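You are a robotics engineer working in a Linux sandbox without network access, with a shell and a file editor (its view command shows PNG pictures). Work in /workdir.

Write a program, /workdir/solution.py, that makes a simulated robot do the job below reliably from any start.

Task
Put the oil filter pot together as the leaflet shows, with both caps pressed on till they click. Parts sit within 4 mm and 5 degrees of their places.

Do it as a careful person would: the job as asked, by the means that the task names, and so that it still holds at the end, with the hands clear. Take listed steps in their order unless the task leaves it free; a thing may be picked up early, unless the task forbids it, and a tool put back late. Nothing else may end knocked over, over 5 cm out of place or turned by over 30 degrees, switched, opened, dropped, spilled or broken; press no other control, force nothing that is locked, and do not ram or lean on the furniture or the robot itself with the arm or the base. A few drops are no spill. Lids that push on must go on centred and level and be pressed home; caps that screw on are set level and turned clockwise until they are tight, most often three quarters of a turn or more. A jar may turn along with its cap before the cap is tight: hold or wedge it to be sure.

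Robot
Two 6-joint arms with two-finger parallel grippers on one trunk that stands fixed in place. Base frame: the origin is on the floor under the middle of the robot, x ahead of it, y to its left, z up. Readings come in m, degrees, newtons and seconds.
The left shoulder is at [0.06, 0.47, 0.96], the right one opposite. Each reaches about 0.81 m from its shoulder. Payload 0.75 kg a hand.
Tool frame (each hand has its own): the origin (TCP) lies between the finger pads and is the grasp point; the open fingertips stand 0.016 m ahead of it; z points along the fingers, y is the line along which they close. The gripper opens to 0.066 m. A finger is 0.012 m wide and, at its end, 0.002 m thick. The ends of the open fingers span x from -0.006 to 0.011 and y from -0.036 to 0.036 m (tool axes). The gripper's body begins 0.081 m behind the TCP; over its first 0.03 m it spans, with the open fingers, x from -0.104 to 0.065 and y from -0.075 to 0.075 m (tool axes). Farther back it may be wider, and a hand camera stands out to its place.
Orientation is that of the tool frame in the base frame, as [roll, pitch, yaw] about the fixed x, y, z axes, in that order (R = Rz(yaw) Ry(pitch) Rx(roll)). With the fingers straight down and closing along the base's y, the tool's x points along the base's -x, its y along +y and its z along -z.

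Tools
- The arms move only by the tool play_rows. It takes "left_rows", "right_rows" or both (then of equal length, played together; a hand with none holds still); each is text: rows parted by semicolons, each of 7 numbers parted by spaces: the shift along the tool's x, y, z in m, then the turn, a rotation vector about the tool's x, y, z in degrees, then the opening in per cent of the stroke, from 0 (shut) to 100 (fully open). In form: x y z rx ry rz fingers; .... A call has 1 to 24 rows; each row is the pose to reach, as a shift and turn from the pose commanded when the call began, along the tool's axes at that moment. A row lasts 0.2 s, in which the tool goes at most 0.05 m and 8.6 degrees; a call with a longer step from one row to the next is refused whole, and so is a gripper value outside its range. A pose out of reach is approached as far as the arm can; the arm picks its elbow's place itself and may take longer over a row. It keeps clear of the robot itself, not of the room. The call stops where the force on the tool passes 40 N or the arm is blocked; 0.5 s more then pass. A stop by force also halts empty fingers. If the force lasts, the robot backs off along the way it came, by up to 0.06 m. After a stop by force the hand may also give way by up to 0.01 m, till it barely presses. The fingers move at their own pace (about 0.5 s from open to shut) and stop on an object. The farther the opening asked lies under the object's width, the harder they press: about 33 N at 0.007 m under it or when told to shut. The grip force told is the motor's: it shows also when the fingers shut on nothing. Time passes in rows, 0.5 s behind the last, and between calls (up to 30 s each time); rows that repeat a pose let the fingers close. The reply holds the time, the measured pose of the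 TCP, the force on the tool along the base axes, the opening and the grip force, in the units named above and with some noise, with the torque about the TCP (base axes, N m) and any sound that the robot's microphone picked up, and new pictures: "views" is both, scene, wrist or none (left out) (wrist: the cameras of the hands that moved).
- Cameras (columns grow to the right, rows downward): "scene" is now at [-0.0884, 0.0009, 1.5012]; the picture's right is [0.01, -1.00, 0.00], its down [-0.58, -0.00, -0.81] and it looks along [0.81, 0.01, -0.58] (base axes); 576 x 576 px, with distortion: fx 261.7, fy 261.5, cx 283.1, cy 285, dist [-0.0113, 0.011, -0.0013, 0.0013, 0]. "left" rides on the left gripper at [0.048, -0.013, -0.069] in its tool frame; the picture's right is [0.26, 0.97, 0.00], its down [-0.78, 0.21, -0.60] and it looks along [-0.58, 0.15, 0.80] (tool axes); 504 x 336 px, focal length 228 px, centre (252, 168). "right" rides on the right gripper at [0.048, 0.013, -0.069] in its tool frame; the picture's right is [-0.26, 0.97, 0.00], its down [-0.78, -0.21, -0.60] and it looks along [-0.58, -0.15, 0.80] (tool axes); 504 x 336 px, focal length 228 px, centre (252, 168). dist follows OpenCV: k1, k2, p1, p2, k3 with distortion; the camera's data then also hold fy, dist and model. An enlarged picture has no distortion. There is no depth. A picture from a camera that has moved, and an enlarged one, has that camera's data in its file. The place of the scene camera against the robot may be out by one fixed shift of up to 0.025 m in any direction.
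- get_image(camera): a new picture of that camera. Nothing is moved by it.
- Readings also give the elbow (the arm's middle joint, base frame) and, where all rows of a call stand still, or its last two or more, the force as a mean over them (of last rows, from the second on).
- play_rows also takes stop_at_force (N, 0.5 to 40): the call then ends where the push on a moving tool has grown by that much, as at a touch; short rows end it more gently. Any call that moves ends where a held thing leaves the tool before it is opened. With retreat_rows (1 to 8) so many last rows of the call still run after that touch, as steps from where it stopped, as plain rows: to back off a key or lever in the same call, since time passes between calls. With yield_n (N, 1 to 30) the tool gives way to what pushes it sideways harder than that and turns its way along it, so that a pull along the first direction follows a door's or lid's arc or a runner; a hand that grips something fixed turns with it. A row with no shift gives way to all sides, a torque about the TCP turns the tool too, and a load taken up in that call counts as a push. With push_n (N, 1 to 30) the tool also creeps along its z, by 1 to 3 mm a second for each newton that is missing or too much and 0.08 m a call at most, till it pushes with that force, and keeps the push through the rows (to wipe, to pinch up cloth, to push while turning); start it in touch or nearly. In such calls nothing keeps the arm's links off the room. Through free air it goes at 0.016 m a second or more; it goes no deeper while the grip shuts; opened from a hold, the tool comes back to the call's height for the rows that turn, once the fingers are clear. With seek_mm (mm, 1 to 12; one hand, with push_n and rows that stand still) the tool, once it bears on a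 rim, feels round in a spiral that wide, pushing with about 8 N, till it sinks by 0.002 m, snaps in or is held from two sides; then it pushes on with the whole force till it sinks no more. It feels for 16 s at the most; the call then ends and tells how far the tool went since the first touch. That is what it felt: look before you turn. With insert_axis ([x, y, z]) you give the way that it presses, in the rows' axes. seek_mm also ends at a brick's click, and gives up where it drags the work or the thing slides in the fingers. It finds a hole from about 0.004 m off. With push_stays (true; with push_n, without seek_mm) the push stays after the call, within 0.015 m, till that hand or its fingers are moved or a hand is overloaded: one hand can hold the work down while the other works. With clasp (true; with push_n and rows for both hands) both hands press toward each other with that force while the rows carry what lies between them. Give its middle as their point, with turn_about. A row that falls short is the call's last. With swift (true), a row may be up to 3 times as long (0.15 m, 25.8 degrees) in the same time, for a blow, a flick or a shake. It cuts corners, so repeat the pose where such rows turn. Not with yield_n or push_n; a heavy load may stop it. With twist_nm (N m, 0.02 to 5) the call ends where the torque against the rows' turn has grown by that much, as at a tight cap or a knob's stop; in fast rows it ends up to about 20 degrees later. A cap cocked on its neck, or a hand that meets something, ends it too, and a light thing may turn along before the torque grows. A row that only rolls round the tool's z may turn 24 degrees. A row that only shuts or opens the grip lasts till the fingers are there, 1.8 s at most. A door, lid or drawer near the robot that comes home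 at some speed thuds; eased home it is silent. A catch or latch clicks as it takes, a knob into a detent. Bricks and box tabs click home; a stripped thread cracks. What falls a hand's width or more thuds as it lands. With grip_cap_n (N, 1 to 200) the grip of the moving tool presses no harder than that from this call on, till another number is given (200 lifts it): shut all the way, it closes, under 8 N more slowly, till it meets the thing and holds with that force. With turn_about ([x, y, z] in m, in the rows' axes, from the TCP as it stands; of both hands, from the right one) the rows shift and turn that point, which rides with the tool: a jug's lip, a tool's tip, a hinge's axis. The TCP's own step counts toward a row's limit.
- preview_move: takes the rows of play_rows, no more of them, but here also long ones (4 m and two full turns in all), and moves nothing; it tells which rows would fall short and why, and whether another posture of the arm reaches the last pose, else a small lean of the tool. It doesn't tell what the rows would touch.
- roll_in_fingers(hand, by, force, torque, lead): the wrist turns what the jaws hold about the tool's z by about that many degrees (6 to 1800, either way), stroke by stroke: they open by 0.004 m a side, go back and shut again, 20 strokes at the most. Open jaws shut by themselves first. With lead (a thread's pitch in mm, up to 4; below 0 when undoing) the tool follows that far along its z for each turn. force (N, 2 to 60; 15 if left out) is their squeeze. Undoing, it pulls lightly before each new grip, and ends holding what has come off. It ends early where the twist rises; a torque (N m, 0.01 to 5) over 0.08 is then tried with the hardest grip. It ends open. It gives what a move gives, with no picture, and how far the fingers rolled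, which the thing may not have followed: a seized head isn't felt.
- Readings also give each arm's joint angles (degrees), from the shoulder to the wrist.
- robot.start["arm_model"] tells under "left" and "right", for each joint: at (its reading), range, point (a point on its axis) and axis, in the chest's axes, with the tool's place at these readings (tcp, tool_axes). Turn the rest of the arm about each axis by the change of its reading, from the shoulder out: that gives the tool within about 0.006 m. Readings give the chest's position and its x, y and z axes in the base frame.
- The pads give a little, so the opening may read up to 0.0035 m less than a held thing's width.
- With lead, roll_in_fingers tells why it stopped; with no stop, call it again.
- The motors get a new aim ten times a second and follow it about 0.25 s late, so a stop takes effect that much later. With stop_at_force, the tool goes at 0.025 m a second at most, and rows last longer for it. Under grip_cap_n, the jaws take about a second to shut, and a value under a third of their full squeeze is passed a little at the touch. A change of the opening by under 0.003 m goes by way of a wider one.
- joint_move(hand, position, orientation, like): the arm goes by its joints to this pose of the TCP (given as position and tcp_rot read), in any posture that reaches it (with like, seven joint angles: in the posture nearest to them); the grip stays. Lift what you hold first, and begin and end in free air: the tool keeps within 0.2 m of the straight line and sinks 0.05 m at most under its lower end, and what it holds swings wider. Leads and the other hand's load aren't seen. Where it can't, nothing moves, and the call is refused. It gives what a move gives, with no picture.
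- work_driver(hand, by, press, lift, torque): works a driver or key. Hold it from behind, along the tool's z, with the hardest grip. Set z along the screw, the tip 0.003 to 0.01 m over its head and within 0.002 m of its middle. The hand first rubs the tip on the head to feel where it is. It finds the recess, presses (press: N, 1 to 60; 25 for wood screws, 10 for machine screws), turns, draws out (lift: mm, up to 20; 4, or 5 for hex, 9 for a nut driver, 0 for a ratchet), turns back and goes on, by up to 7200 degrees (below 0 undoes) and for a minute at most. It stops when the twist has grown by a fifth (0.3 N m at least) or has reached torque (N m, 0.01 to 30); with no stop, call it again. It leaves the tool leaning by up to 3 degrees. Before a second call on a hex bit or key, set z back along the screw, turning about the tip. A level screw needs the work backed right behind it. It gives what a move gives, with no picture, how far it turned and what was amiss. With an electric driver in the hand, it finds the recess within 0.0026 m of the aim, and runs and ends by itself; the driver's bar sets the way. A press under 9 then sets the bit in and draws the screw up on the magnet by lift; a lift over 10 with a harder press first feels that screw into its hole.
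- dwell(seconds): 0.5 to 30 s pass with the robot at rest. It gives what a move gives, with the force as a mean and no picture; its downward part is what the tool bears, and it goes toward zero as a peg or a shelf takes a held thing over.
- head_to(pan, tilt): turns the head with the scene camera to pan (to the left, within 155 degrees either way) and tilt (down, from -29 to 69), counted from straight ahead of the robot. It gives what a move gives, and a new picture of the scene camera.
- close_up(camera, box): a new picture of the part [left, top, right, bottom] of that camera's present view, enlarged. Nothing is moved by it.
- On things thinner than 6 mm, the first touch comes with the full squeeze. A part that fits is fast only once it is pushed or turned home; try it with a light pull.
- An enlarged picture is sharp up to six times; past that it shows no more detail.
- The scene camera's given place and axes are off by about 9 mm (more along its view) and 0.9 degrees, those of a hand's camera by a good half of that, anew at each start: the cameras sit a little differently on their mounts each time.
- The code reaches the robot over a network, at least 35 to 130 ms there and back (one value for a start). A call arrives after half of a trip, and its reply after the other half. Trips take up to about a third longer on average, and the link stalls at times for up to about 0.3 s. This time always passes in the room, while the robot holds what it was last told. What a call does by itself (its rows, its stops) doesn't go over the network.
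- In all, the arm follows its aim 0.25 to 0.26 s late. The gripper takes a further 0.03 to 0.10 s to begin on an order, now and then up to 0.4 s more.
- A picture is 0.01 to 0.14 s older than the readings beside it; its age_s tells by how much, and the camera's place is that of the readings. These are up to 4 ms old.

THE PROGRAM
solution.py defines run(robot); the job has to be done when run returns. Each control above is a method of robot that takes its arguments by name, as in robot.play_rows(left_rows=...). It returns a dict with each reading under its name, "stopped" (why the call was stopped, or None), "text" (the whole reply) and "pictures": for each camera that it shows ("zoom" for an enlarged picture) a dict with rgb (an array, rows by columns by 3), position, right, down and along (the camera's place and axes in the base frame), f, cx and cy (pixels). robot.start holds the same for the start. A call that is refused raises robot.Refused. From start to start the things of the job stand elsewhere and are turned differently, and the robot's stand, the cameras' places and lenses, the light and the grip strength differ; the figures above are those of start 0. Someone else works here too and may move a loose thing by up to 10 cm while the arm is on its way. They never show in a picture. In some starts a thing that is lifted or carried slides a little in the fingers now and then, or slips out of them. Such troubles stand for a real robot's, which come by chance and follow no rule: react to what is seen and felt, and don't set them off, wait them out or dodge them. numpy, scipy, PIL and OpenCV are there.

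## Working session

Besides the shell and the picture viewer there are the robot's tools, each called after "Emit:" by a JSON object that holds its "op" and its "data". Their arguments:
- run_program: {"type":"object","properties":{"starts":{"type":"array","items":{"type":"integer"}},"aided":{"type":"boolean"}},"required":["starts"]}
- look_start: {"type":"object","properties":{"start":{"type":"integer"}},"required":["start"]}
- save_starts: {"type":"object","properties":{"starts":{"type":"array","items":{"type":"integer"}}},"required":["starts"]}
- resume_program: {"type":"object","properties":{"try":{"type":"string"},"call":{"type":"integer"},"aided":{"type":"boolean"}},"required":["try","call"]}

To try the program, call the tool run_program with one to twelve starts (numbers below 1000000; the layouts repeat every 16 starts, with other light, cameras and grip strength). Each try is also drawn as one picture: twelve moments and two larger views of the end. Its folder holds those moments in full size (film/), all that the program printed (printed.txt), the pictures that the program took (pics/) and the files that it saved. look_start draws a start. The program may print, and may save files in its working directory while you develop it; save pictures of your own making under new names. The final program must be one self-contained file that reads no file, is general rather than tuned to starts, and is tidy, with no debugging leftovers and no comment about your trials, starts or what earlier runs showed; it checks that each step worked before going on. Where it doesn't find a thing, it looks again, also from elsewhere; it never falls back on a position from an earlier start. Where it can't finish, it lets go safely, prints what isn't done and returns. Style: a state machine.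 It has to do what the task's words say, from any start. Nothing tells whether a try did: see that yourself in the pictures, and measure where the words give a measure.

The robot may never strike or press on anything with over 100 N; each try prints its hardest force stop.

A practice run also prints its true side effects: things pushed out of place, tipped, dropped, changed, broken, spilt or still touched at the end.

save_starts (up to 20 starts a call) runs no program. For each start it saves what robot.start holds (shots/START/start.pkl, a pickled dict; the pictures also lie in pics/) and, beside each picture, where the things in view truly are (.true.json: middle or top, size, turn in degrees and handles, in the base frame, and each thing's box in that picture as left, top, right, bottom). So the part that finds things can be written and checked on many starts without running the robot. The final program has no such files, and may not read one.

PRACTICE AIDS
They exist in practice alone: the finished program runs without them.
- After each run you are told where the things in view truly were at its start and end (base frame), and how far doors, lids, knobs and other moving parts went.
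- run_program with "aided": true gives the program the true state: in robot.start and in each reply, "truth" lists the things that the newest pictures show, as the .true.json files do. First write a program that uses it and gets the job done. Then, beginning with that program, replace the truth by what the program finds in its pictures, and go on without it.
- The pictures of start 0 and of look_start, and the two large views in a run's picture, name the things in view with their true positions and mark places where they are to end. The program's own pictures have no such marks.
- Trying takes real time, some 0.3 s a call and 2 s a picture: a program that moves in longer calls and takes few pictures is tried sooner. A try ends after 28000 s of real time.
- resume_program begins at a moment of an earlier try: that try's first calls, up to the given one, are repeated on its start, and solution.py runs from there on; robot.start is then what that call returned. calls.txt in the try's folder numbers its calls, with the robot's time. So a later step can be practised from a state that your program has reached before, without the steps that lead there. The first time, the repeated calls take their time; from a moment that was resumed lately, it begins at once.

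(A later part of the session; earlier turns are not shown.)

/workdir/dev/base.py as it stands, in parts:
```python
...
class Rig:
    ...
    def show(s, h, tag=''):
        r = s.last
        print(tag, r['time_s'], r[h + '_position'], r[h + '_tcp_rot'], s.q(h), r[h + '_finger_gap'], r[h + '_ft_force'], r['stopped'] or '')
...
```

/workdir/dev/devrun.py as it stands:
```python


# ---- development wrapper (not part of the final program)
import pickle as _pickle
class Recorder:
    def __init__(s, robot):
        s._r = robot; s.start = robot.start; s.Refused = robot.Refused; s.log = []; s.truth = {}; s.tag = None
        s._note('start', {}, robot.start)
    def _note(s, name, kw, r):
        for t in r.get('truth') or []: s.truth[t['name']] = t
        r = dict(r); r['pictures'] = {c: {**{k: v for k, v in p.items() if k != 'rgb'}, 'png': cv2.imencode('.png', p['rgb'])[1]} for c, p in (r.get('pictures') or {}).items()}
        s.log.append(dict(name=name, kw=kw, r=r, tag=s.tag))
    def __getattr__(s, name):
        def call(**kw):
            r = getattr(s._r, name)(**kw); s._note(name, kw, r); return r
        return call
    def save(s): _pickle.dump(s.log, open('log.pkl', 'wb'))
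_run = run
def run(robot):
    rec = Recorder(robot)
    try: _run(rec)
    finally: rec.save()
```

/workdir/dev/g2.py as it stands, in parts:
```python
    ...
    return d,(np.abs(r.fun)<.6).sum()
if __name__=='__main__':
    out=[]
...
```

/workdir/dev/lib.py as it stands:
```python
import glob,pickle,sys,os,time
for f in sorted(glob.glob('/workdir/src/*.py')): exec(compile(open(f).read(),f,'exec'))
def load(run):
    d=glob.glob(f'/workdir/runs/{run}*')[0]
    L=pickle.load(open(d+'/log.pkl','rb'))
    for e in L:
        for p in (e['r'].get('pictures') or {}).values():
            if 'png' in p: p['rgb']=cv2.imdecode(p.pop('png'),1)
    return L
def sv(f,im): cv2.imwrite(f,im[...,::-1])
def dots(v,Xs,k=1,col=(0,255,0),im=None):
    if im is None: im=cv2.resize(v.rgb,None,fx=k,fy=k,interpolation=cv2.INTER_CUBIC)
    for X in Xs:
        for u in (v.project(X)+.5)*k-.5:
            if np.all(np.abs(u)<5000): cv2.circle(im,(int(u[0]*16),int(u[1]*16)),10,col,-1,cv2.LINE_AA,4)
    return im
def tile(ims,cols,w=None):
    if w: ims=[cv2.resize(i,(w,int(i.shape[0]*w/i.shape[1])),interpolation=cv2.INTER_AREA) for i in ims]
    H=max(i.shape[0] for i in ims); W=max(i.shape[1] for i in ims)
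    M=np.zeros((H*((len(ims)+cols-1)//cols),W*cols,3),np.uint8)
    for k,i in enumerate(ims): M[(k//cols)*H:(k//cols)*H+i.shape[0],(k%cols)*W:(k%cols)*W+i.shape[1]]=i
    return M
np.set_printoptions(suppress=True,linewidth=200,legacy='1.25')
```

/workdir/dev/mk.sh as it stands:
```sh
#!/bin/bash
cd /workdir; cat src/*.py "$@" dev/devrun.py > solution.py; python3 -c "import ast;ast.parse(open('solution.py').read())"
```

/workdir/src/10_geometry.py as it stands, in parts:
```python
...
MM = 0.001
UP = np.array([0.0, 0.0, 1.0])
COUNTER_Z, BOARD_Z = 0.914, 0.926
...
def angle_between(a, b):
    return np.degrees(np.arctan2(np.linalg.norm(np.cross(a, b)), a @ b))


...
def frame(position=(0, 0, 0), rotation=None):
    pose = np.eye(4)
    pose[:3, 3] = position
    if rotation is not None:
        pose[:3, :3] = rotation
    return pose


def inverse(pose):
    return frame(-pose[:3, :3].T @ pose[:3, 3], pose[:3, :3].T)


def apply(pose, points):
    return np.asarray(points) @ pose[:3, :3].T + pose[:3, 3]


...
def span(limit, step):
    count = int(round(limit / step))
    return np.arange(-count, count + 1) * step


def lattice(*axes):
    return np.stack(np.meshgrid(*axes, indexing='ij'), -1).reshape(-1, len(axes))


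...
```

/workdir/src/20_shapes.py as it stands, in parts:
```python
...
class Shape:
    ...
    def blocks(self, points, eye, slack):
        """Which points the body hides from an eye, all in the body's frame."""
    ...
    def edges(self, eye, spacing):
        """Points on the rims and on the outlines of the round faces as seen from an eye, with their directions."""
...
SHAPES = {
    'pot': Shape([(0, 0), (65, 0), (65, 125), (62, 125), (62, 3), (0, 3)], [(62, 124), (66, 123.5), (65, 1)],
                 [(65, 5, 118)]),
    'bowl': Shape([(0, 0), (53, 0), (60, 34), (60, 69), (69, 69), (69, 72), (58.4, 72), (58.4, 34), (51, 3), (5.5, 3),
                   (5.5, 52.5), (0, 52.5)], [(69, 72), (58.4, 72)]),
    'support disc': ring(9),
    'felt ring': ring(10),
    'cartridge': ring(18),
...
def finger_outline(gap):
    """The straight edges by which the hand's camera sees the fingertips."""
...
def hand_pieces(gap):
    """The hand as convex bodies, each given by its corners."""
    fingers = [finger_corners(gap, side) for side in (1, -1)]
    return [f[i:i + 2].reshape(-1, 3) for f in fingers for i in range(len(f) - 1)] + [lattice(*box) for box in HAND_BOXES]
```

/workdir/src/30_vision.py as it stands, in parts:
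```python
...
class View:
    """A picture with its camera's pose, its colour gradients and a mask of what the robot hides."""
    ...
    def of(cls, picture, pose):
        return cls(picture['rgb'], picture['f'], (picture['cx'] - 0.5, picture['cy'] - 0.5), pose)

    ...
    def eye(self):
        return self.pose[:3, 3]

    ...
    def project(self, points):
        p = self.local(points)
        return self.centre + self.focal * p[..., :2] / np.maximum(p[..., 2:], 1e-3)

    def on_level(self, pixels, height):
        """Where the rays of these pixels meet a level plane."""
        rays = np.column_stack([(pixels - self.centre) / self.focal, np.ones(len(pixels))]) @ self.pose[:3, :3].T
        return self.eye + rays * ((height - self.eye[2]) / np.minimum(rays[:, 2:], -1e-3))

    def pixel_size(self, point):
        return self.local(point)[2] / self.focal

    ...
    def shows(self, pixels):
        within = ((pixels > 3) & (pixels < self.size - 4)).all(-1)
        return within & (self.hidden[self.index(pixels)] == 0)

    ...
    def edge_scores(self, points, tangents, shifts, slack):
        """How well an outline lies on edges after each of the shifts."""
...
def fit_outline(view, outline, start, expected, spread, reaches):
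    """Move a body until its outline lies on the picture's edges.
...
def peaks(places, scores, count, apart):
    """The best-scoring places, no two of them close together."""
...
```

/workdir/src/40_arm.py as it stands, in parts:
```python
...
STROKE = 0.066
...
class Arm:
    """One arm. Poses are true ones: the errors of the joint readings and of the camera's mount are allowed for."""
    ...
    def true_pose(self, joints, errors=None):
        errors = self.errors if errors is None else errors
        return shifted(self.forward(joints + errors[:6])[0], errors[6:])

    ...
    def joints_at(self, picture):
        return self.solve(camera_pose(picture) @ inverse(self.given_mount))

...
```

Emit:
{"op": "run_program", "data": {"starts": [0,9,10,13], "aided": true}}

```text
start 0: the program ran to its end; ended at 67 s after 36 calls; force stops 0; side effects: none; picture: runs/008_start0/film.png
truly, at the start (base frame, m): oil filter pot middle [0.51, -0.032, 0.988], turned -90.0 degrees; filter bowl middle [0.512, 0.418, 0.962], turned -85.0 degrees; support disc middle [0.463, 0.207, 0.93], turned 103.0 degrees; felt filter ring middle [0.607, 0.266, 0.927], turned 147.0 degrees; charcoal cartridge middle [0.426, 0.288, 0.935], turned -113.0 degrees; mesh strainer middle [0.487, -0.264, 0.941], turned -175.0 degrees; oil pot lid middle [0.532, -0.431, 0.951], turned 97.0 degrees; clamp cap middle [0.622, 0.096, 0.921], turned 101.0 degrees; spout cap middle [0.383, 0.111, 0.923], turned 38.0 degrees; oil pot board middle [0.495, -0.03, 0.92], turned -90.0 degrees
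truly, at the end (base frame, m): oil filter pot middle [0.51, -0.032, 0.988], turned -90.0 degrees; filter bowl middle [0.512, 0.418, 0.962], turned -85.0 degrees; support disc middle [0.463, 0.207, 0.93], turned 103.0 degrees; felt filter ring middle [0.607, 0.266, 0.927], turned 147.0 degrees; charcoal cartridge middle [0.426, 0.288, 0.935], turned -113.0 degrees; mesh strainer middle [0.487, -0.264, 0.941], turned -175.0 degrees; oil pot lid middle [0.532, -0.431, 0.951], turned 97.0 degrees; clamp cap middle [0.622, 0.096, 0.921], turned 101.0 degrees; spout cap middle [0.383, 0.111, 0.923], turned 38.0 degrees
truly, parts that move: utensil drawer slides from 0 (shut) to 380 (open) mm: 0 at the start, 0 to 0 on the way, 0 at the end; middle drawer slides from 0 (shut) to 380 (open) mm: 0 at the start, 0 to 0 on the way, 0 at the end

start 9: the program ran to its end; ended at 70 s after 36 calls; force stops 0; side effects: none; picture: runs/008_start9/film.png
truly, at the start (base frame, m): oil filter pot middle [0.41, 0.118, 0.988], turned -90.0 degrees; filter bowl middle [0.43, 0.575, 0.962], turned 39.0 degrees; support disc middle [0.311, 0.319, 0.93], turned -17.0 degrees; felt filter ring middle [0.522, 0.121, 0.919], turned -171.0 degrees; charcoal cartridge middle [0.302, 0.087, 0.935], turned 6.0 degrees; mesh strainer middle [0.395, -0.098, 0.941], turned -90.0 degrees; oil pot lid middle [0.369, -0.293, 0.951], turned 172.0 degrees; clamp cap middle [0.398, 0.41, 0.933], turned -128.0 degrees; spout cap middle [0.509, 0.381, 0.923], turned -118.0 degrees; oil pot leaflet middle [0.403, -0.603, 1.047], turned -95.0 degrees; oil pot board middle [0.395, 0.12, 0.92], turned -90.0 degrees; sheet of paper towel middle [0.605, -0.46, 0.914], its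 own corners [[0.53, -0.32, 0.914], [0.53, -0.6, 0.914], [0.68, -0.6, 0.914], [0.68, -0.32, 0.915]], 100% lying open; tongs middle [0.6, 0.245, 0.929], turned -86.0 degrees; deep fryer heat dial middle [0.698, -0.565, 1.004], turned to 270.0 degrees (shut 270.0, open 0.0); corner drawer middle [0.477, -0.609, 0.772], slid to 0.0 (shut 0.0, open 0.38)
truly, at the end (base frame, m): oil filter pot middle [0.41, 0.118, 0.988], turned -90.0 degrees; filter bowl middle [0.43, 0.575, 0.962], turned 39.0 degrees; support disc middle [0.311, 0.319, 0.93], turned -17.0 degrees; felt filter ring middle [0.522, 0.121, 0.919], turned -171.0 degrees; charcoal cartridge middle [0.302, 0.087, 0.935], turned 6.0 degrees; mesh strainer middle [0.395, -0.098, 0.941], turned -90.0 degrees; oil pot lid middle [0.369, -0.293, 0.951], turned 172.0 degrees; clamp cap middle [0.398, 0.41, 0.933], turned -128.0 degrees; spout cap middle [0.509, 0.381, 0.923], turned -118.0 degrees; oil pot leaflet middle [0.403, -0.603, 1.047], turned -95.0 degrees
truly, parts that move: deep fryer heat dial turns from 270 (shut) to 0 (open) degrees: 270 at the start, 270 to 270 on the way, 270 at the end; corner drawer slides from 0 (shut) to 380 (open) mm: 0 at the start, 0 to 0 on the way, 0 at the end; utensil drawer slides from 0 (shut) to 380 (open) mm: 0 at the start, 0 to 0 on the way, 0 at the end; middle drawer slides from 0 (shut) to 380 (open) mm: 0 at the start, 0 to 0 on the way, 0 at the end

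start 10: the program ran to its end; ended at 70 s after 36 calls; force stops 0; side effects: none; picture: runs/008_start10/film.png
truly, at the start (base frame, m): oil filter pot middle [0.505, 0.091, 0.988], turned -90.0 degrees; filter bowl middle [0.517, 0.523, 0.962], turned 57.0 degrees; support disc middle [0.553, 0.272, 0.93], turned -47.0 degrees; felt filter ring middle [0.493, 0.355, 0.931], turned 178.0 degrees; charcoal cartridge middle [0.399, 0.269, 0.935], turned 173.0 degrees; mesh strainer middle [0.515, -0.113, 0.941], turned -174.0 degrees; oil pot lid middle [0.441, -0.304, 0.951], turned -66.0 degrees; clamp cap middle [0.383, 0.092, 0.93], turned -172.0 degrees; spout cap middle [0.612, 0.122, 0.923], turned 0.0 degrees; oil pot leaflet middle [0.508, -0.636, 1.047], turned -93.0 degrees; oil pot board middle [0.49, 0.093, 0.92], turned -90.0 degrees
truly, at the end (base frame, m): oil filter pot middle [0.505, 0.091, 0.988], turned -90.0 degrees; filter bowl middle [0.517, 0.523, 0.962], turned 57.0 degrees; support disc middle [0.553, 0.272, 0.93], turned -47.0 degrees; felt filter ring middle [0.493, 0.355, 0.931], turned 178.0 degrees; charcoal cartridge middle [0.399, 0.269, 0.935], turned 173.0 degrees; mesh strainer middle [0.515, -0.113, 0.941], turned -174.0 degrees; oil pot lid middle [0.441, -0.304, 0.951], turned -66.0 degrees; clamp cap middle [0.383, 0.092, 0.93], turned -172.0 degrees; spout cap middle [0.612, 0.122, 0.923], turned 0.0 degrees; oil pot leaflet middle [0.508, -0.636, 1.047], turned -93.0 degrees
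truly, parts that move: utensil drawer slides from 0 (shut) to 380 (open) mm: 0 at the start, 0 to 0 on the way, 0 at the end; middle drawer slides from 0 (shut) to 380 (open) mm: 0 at the start, 0 to 0 on the way, 0 at the end

start 13: the program ran to its end; ended at 69 s after 36 calls; force stops 0; side effects: none; picture: runs/008_start13/film.png
truly, at the start (base frame, m): oil filter pot middle [0.488, 0.132, 0.988], turned 124.0 degrees; filter bowl middle [0.499, 0.568, 0.962], turned 155.0 degrees; support disc middle [0.455, 0.316, 0.93], turned 179.0 degrees; felt filter ring middle [0.631, 0.376, 0.931], turned -11.0 degrees; charcoal cartridge middle [0.535, 0.379, 0.935], turned -119.0 degrees; mesh strainer middle [0.545, -0.098, 0.941], turned -90.0 degrees; oil pot lid middle [0.5, -0.286, 0.951], turned -77.0 degrees; clamp cap middle [0.665, 0.134, 0.921], turned 172.0 degrees; spout cap middle [0.587, 0.296, 0.935], turned 119.0 degrees; oil pot leaflet middle [0.554, -0.615, 1.047], turned -94.0 degrees; oil pot board middle [0.545, 0.12, 0.92], turned -90.0 degrees
truly, at the end (base frame, m): oil filter pot middle [0.488, 0.132, 0.988], turned 124.0 degrees; filter bowl middle [0.499, 0.568, 0.962], turned 155.0 degrees; support disc middle [0.455, 0.316, 0.93], turned 179.0 degrees; felt filter ring middle [0.631, 0.376, 0.931], turned -11.0 degrees; charcoal cartridge middle [0.535, 0.379, 0.935], turned -119.0 degrees; mesh strainer middle [0.545, -0.098, 0.941], turned -90.0 degrees; oil pot lid middle [0.5, -0.286, 0.951], turned -77.0 degrees; clamp cap middle [0.665, 0.134, 0.921], turned 172.0 degrees; spout cap middle [0.587, 0.296, 0.935], turned 119.0 degrees
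truly, parts that move: utensil drawer slides from 0 (shut) to 380 (open) mm: 0 at the start, 0 to 0 on the way, 0 at the end
```

```bash
ls /workdir/runs
```

```text
002_start1
003_start0
004_start11
005_start3
006_start11
007_start0
008_start0
008_start10
008_start13
008_start9
```

```bash
cd /workdir
cd dev; cat > s1.py <<'E'
from lib import *
L=load('008_start10')
sv('/tmp/a.png',tile([list(e['r']['pictures'].values())[0]['rgb'] for e in L if e['name']=='get_image'],4,440))
E
python3 s1.py
```

```text
(no output)
```

View /tmp/a.png

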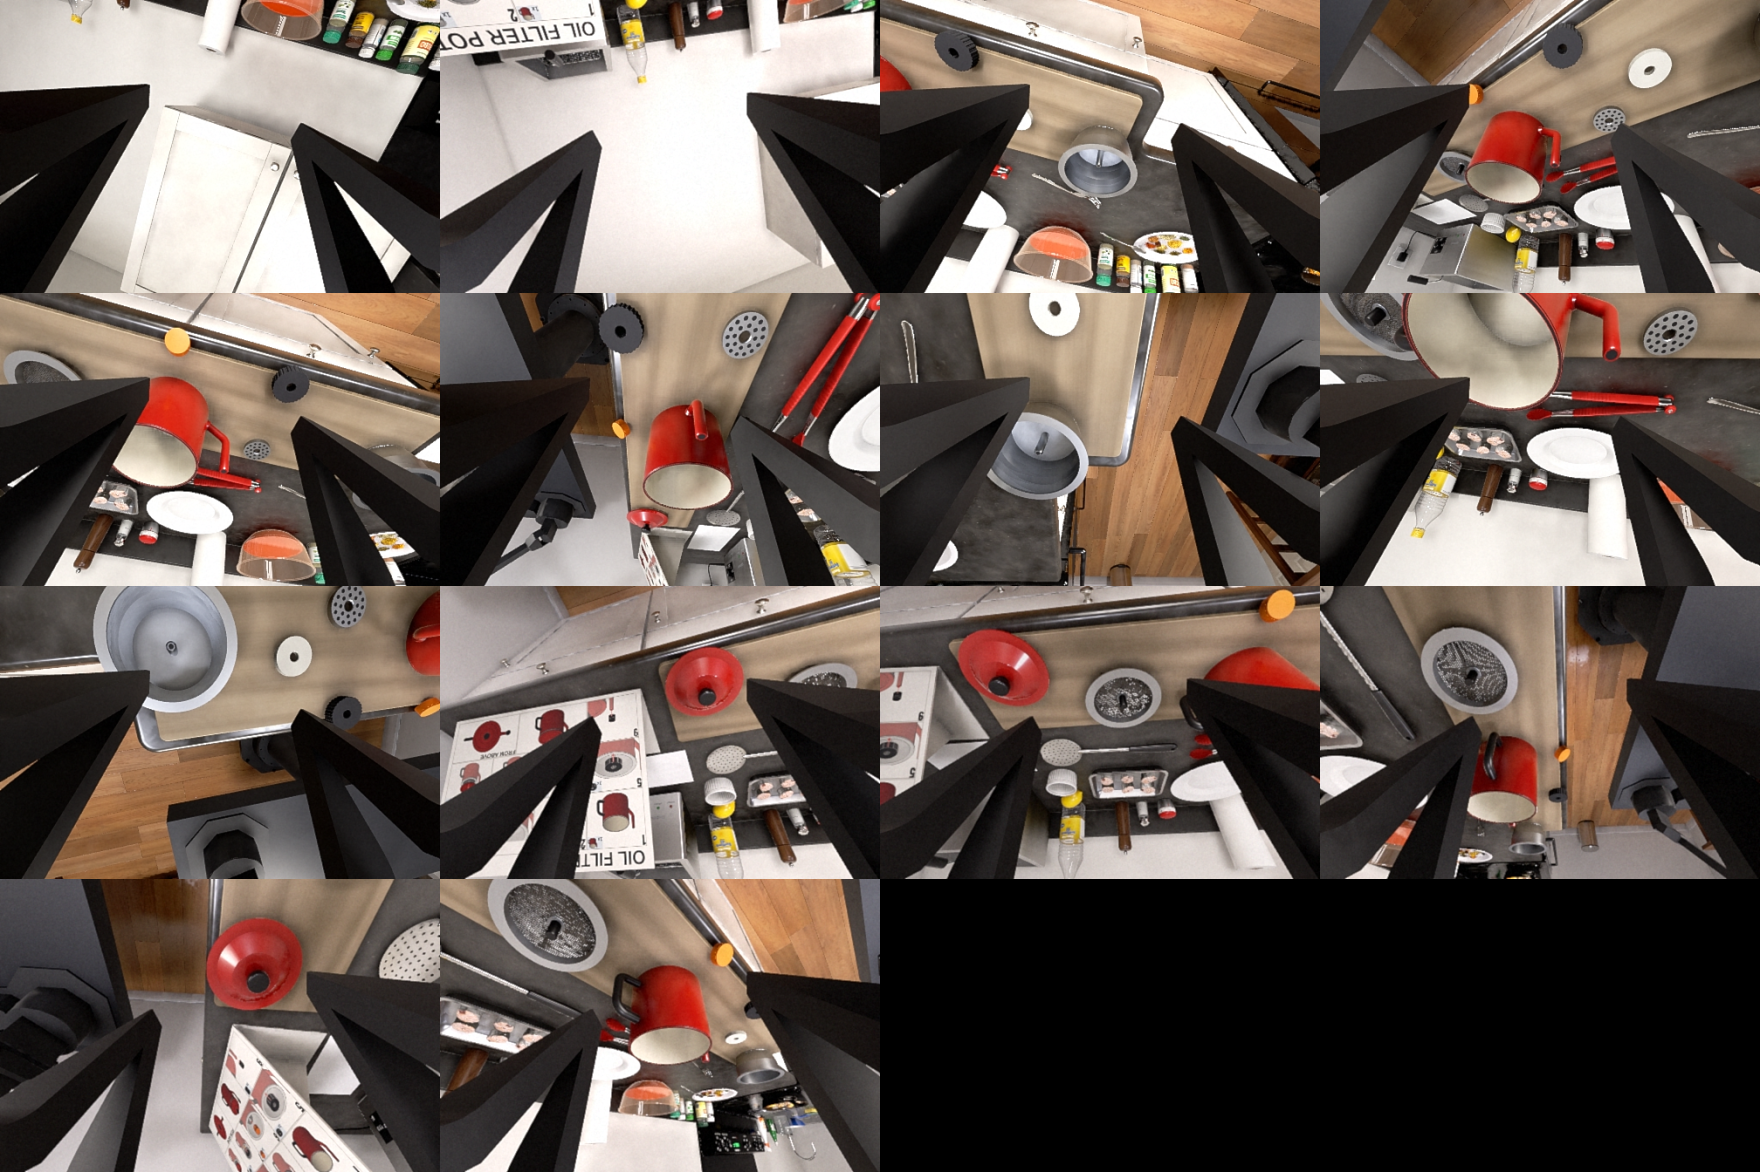

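```bash
cd /workdir/src; cat > 50_finding.py <<'E'


# ---------------------------------------------------------------- finding things in pictures

BOARD_HALF = np.array([0.1, 0.47])
WORK_AREA = np.array([(0.2, -0.65), (0.8, 0.8)])
LARGE = ('pot', 'bowl', 'strainer', 'lid')
SMALL = ('support disc', 'felt ring', 'cartridge', 'clamp cap', 'spout cap')
# A circle on each part, as radius and height in mm, that shows its colour.
PAINT = {'pot': (61.5, 112), 'bowl': (64, 72), 'strainer': (62, 16.5), 'lid': (44, 20.5), 'support disc': (20, 9),
         'felt ring': (18, 10), 'cartridge': (17, 18), 'clamp cap': (10, 14), 'spout cap': (6, 18)}


def circle(radius, height, count):
    angles = np.linspace(0, 2 * np.pi, count, endpoint=False)
    return np.column_stack([radius * np.cos(angles), radius * np.sin(angles), np.full(count, height)])


def unhidden(view, points, others):
    """Which points show in the view, given the (shape, pose) of the things that may stand before them."""
    free = view.shows(view.project(points))
    for shape, pose in others:
        back = inverse(pose)
        free[free] = ~shape.blocks(apply(back, points[free]), apply(back, view.eye), 1.5 * MM)
    return free


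def visible_outline(view, shape, others=()):
    def outline(pose):
        points, tangents = shape.edges(apply(inverse(pose), view.eye), 4 * view.pixel_size(pose[:3, 3]))
        free = unhidden(view, apply(pose, points), others)
        return points[free], tangents[free], free.mean() if len(free) else 0.0
    return outline


def settle_on_edges(view, shape, start, expected, spread, others=(), reach=4):
    reaches = [r for r in (14, 10, 7, 5, 4, 3) if r <= reach] + [2, 2]
    return fit_outline(view, visible_outline(view, shape, others), start, expected, spread, reaches)


def paint_of(view, name, pose, others=()):
    """Median colour of a part's face, and how speckled it is; None where it doesn't show."""
    points = apply(pose, circle(*np.array(PAINT[name]) * MM, 72))
    colours = view.colours(points[unhidden(view, points, others)])
    if len(colours) < 12:
        return None
    low, high = np.percentile(colours.sum(1), (10, 80))
    return np.median(colours, 0) + 1, (high - low) / (high + 30)


def sweep(view, shape, levels, region, rotation=np.eye(3), stride=2):
    """Score a shape's outline all over a view, standing at each of the levels. Gives places and scores."""
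    places, scores = [np.zeros((0, 3))], [np.zeros(0)]
    top, tile = rotation[:, 2] * shape.height, lattice(*[np.arange(0, 48, stride)] * 2)
    for corner in lattice(np.arange(0, view.size[0], 48), np.arange(0, view.size[1], 48)):
        feet = np.concatenate([view.on_level(corner + tile, level + top[2]) - top for level in levels])
        feet = feet[region(feet)]
        if len(feet) == 0:
            continue
        middle = feet.mean(0)
        points, tangents = shape.edges(rotation.T @ (view.eye - middle), 3 * view.pixel_size(middle))
        keep = np.linspace(0, len(points) - 1, min(len(points), 56)).astype(int)
        places.append(feet)
        scores.append(view.edge_scores(points[keep] @ rotation.T, tangents[keep] @ rotation.T, feet, stride // 2))
    return np.concatenate(places), np.concatenate(scores)


def in_work_area(points):
    return ((points[:, :2] > WORK_AREA[0]) & (points[:, :2] < WORK_AREA[1])).all(1)
E
cd ../dev; cat > s2.py <<'E'
from lib import *
NAMES={'pot':'oil filter pot','bowl':'filter bowl','support disc':'support disc','felt ring':'felt filter ring','cartridge':'charcoal cartridge','clamp cap':'clamp cap','strainer':'mesh strainer','lid':'oil pot lid','spout cap':'spout cap'}
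def calib_fingers(arm,pics):
    X,T=finger_outline(STROKE)
    v=View.of(pics[0],arm.given_mount)
    sh=lattice(span(.021,.0015),span(.015,.0015),span(.027,.0015))
    pose=frame(sh[v.edge_scores(X,T,sh,2).argmax()])
    for p in pics:
        v=View.of(p,arm.given_mount)
        def outline(pose):
            ok=v.shows(v.project(apply(pose,X))); return X[ok],T[ok],ok.mean()
        fit=fit_outline(v,outline,pose,np.eye(4),[.01]*3+[.01]*3,[5,4,3,2,2]); pose=fit.pose
        print('  fingers',(pose[:3,3]*1000).round(1),round(fit.support,2))
    arm.mount=inverse(pose)@arm.given_mount
def hide(v,arm,gap):
    T=v.pose@inverse(arm.mount)
    for c in hand_pieces(gap)[:10]: v.hide(apply(T,c))
def dataset(run):
    L=load(run)
    class R: start=L[0]['r']
    A={h:Arm(R,h) for h in ('left','right')}
    T={}
    for e in L:
        for t in e['r'].get('truth') or []: T[t['name']]=t
    for h,a in A.items(): calib_fingers(a,[list(e['r']['pictures'].values())[0] for e in L if e['tag']=='fingers' and e['kw'].get('camera')==h])
    P=[(A[e['kw']['camera']],list(e['r']['pictures'].values())[0]) for e in L if e['tag']=='survey' and e['name']=='get_image']
    return A,P,T
if __name__=='__main__':
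  for run in sys.argv[1:]:
    A,P,T=dataset(run); ims=[]
    for k,(a,p) in enumerate(P):
        t0=time.time()
        v=View.of(p,a.true_pose(a.joints_at(p))@a.mount); hide(v,a,STROKE)
        im=v.rgb.copy(); im[v.hidden>0,2]=120
        for n in LARGE:
            pl,sc=sweep(v,SHAPES[n],BOARD_Z+span(.036,.012),in_work_area,stride=4)
            fits=[settle_on_edges(v,SHAPES[n],frame(pl[i]),frame(pl[i]),[.02]*3+[5,5,1],reach=7) for i in peaks(pl,sc,4,.02)]
            f=max(fits,key=lambda f:f.support*f.seen**.5)
            if f.support<.55: continue
            c=paint_of(v,n,f.pose)
            print(k,a.side,n,'sup %.2f seen %.2f'%(f.support,f.seen),'err',((f.pose[:3,3]-[*T[NAMES[n]]['centre'][:2],.926])*1000).round(),'tilt %.1f'%angle_between(f.pose[:3,2],UP),c and (c[0],round(c[1],2)))
            dots(v,[apply(f.pose,visible_outline(v,SHAPES[n])(f.pose)[0])],im=im)
        ims.append(im)
    print(time.time()-t0)
    sv('/tmp/a.png',tile(ims,4,440))
E
python3 s2.py 008_start10
```

```text
  fingers [ 6.2  0.4 -8.3] 0.95
  fingers [ 6.3  0.4 -8.1] 0.93
  fingers [  2.6   5.1 -10.1] 0.96
  fingers [ 2.6  5.1 -9.8] 0.95
0 left bowl sup 0.85 seen 1.00 err [-7. 27. -2.] tilt 5.0 (array([177. , 172.5, 168. ]), 0.13)
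1 left pot sup 0.72 seen 1.00 err [13. 26. -9.] tilt 5.8 (array([175. , 130.5, 110.5]), 0.69)
2 left pot sup 0.71 seen 0.63 err [14. 18. 10.] tilt 2.8 (array([216., 198., 175.]), 0.6)
3 left pot sup 0.75 seen 1.00 err [ 10.  20. -13.] tilt 5.6 (array([183.5, 154. , 132.5]), 0.74)
4 left bowl sup 0.89 seen 0.67 err [-2. 16. 10.] tilt 4.2 (array([186.5, 186.5, 190.5]), 0.35)
5 left pot sup 0.75 seen 0.55 err [11. 16.  1.] tilt 3.9 (array([204., 166., 144.]), 0.55)
6 left bowl sup 0.95 seen 0.62 err [-10.  14.  -2.] tilt 4.5 (array([203. , 202.5, 208. ]), 0.2)
6 left strainer sup 0.65 seen 0.76 err [  0. 652.  12.] tilt 3.2 (array([116.5, 118. , 125. ]), 0.33)
6 left lid sup 0.55 seen 0.77 err [ 74. 843.  19.] tilt 1.9 (array([139.5, 139. , 147. ]), 0.37)
7 right strainer sup 0.66 seen 0.98 err [ -86. -181.  -11.] tilt 2.5 (array([188. ,  63. ,  57.5]), 0.19)
7 right lid sup 0.72 seen 0.98 err [-12.  10.  -4.] tilt 2.4 (array([179.,  53.,  48.]), 0.41)
8 right strainer sup 0.87 seen 1.00 err [-10.   3.  -9.] tilt 2.0 (array([165., 159., 157.]), 0.09)
8 right lid sup 0.91 seen 1.00 err [ 63. 194.  -1.] tilt 2.1 (array([76. , 70.5, 69. ]), 0.52)
9 right pot sup 0.79 seen 0.69 err [-12.   6.   8.] tilt 2.0 (array([166., 139., 115.]), 0.74)
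9 right bowl sup 0.66 seen 1.00 err [ 0. 90. -0.] tilt 2.2 (array([116.5, 111. , 111.5]), 0.55)
9 right strainer sup 0.84 seen 0.99 err [-9.  6.  1.] tilt 2.6 (array([160. , 153.5, 152.5]), 0.15)
9 right lid sup 0.91 seen 0.99 err [ 65. 197.   8.] tilt 2.6 (array([91. , 88. , 88.5]), 0.51)
10 right strainer sup 0.71 seen 1.00 err [ -84. -186.  -10.] tilt 2.9 (array([171.5,  47. ,  42.5]), 0.25)
10 right lid sup 0.75 seen 1.00 err [-9.  5. -4.] tilt 2.6 (array([157.,  54.,  49.]), 0.46)
11 right pot sup 0.71 seen 1.00 err [-11.   3.  -1.] tilt 2.3 (array([190. , 148.5, 128. ]), 0.79)
11 right bowl sup 0.65 seen 0.99 err [-10.  15.   2.] tilt 1.5 (array([145. , 141.5, 142.5]), 0.21)
11 right strainer sup 0.83 seen 0.89 err [-8.  3. -7.] tilt 2.2 (array([182., 175., 174.]), 0.14)
11 right lid sup 0.91 seen 0.89 err [ 65. 194.   1.] tilt 2.3 (array([89.5, 84. , 82.5]), 0.5)
2.667151689529419
```

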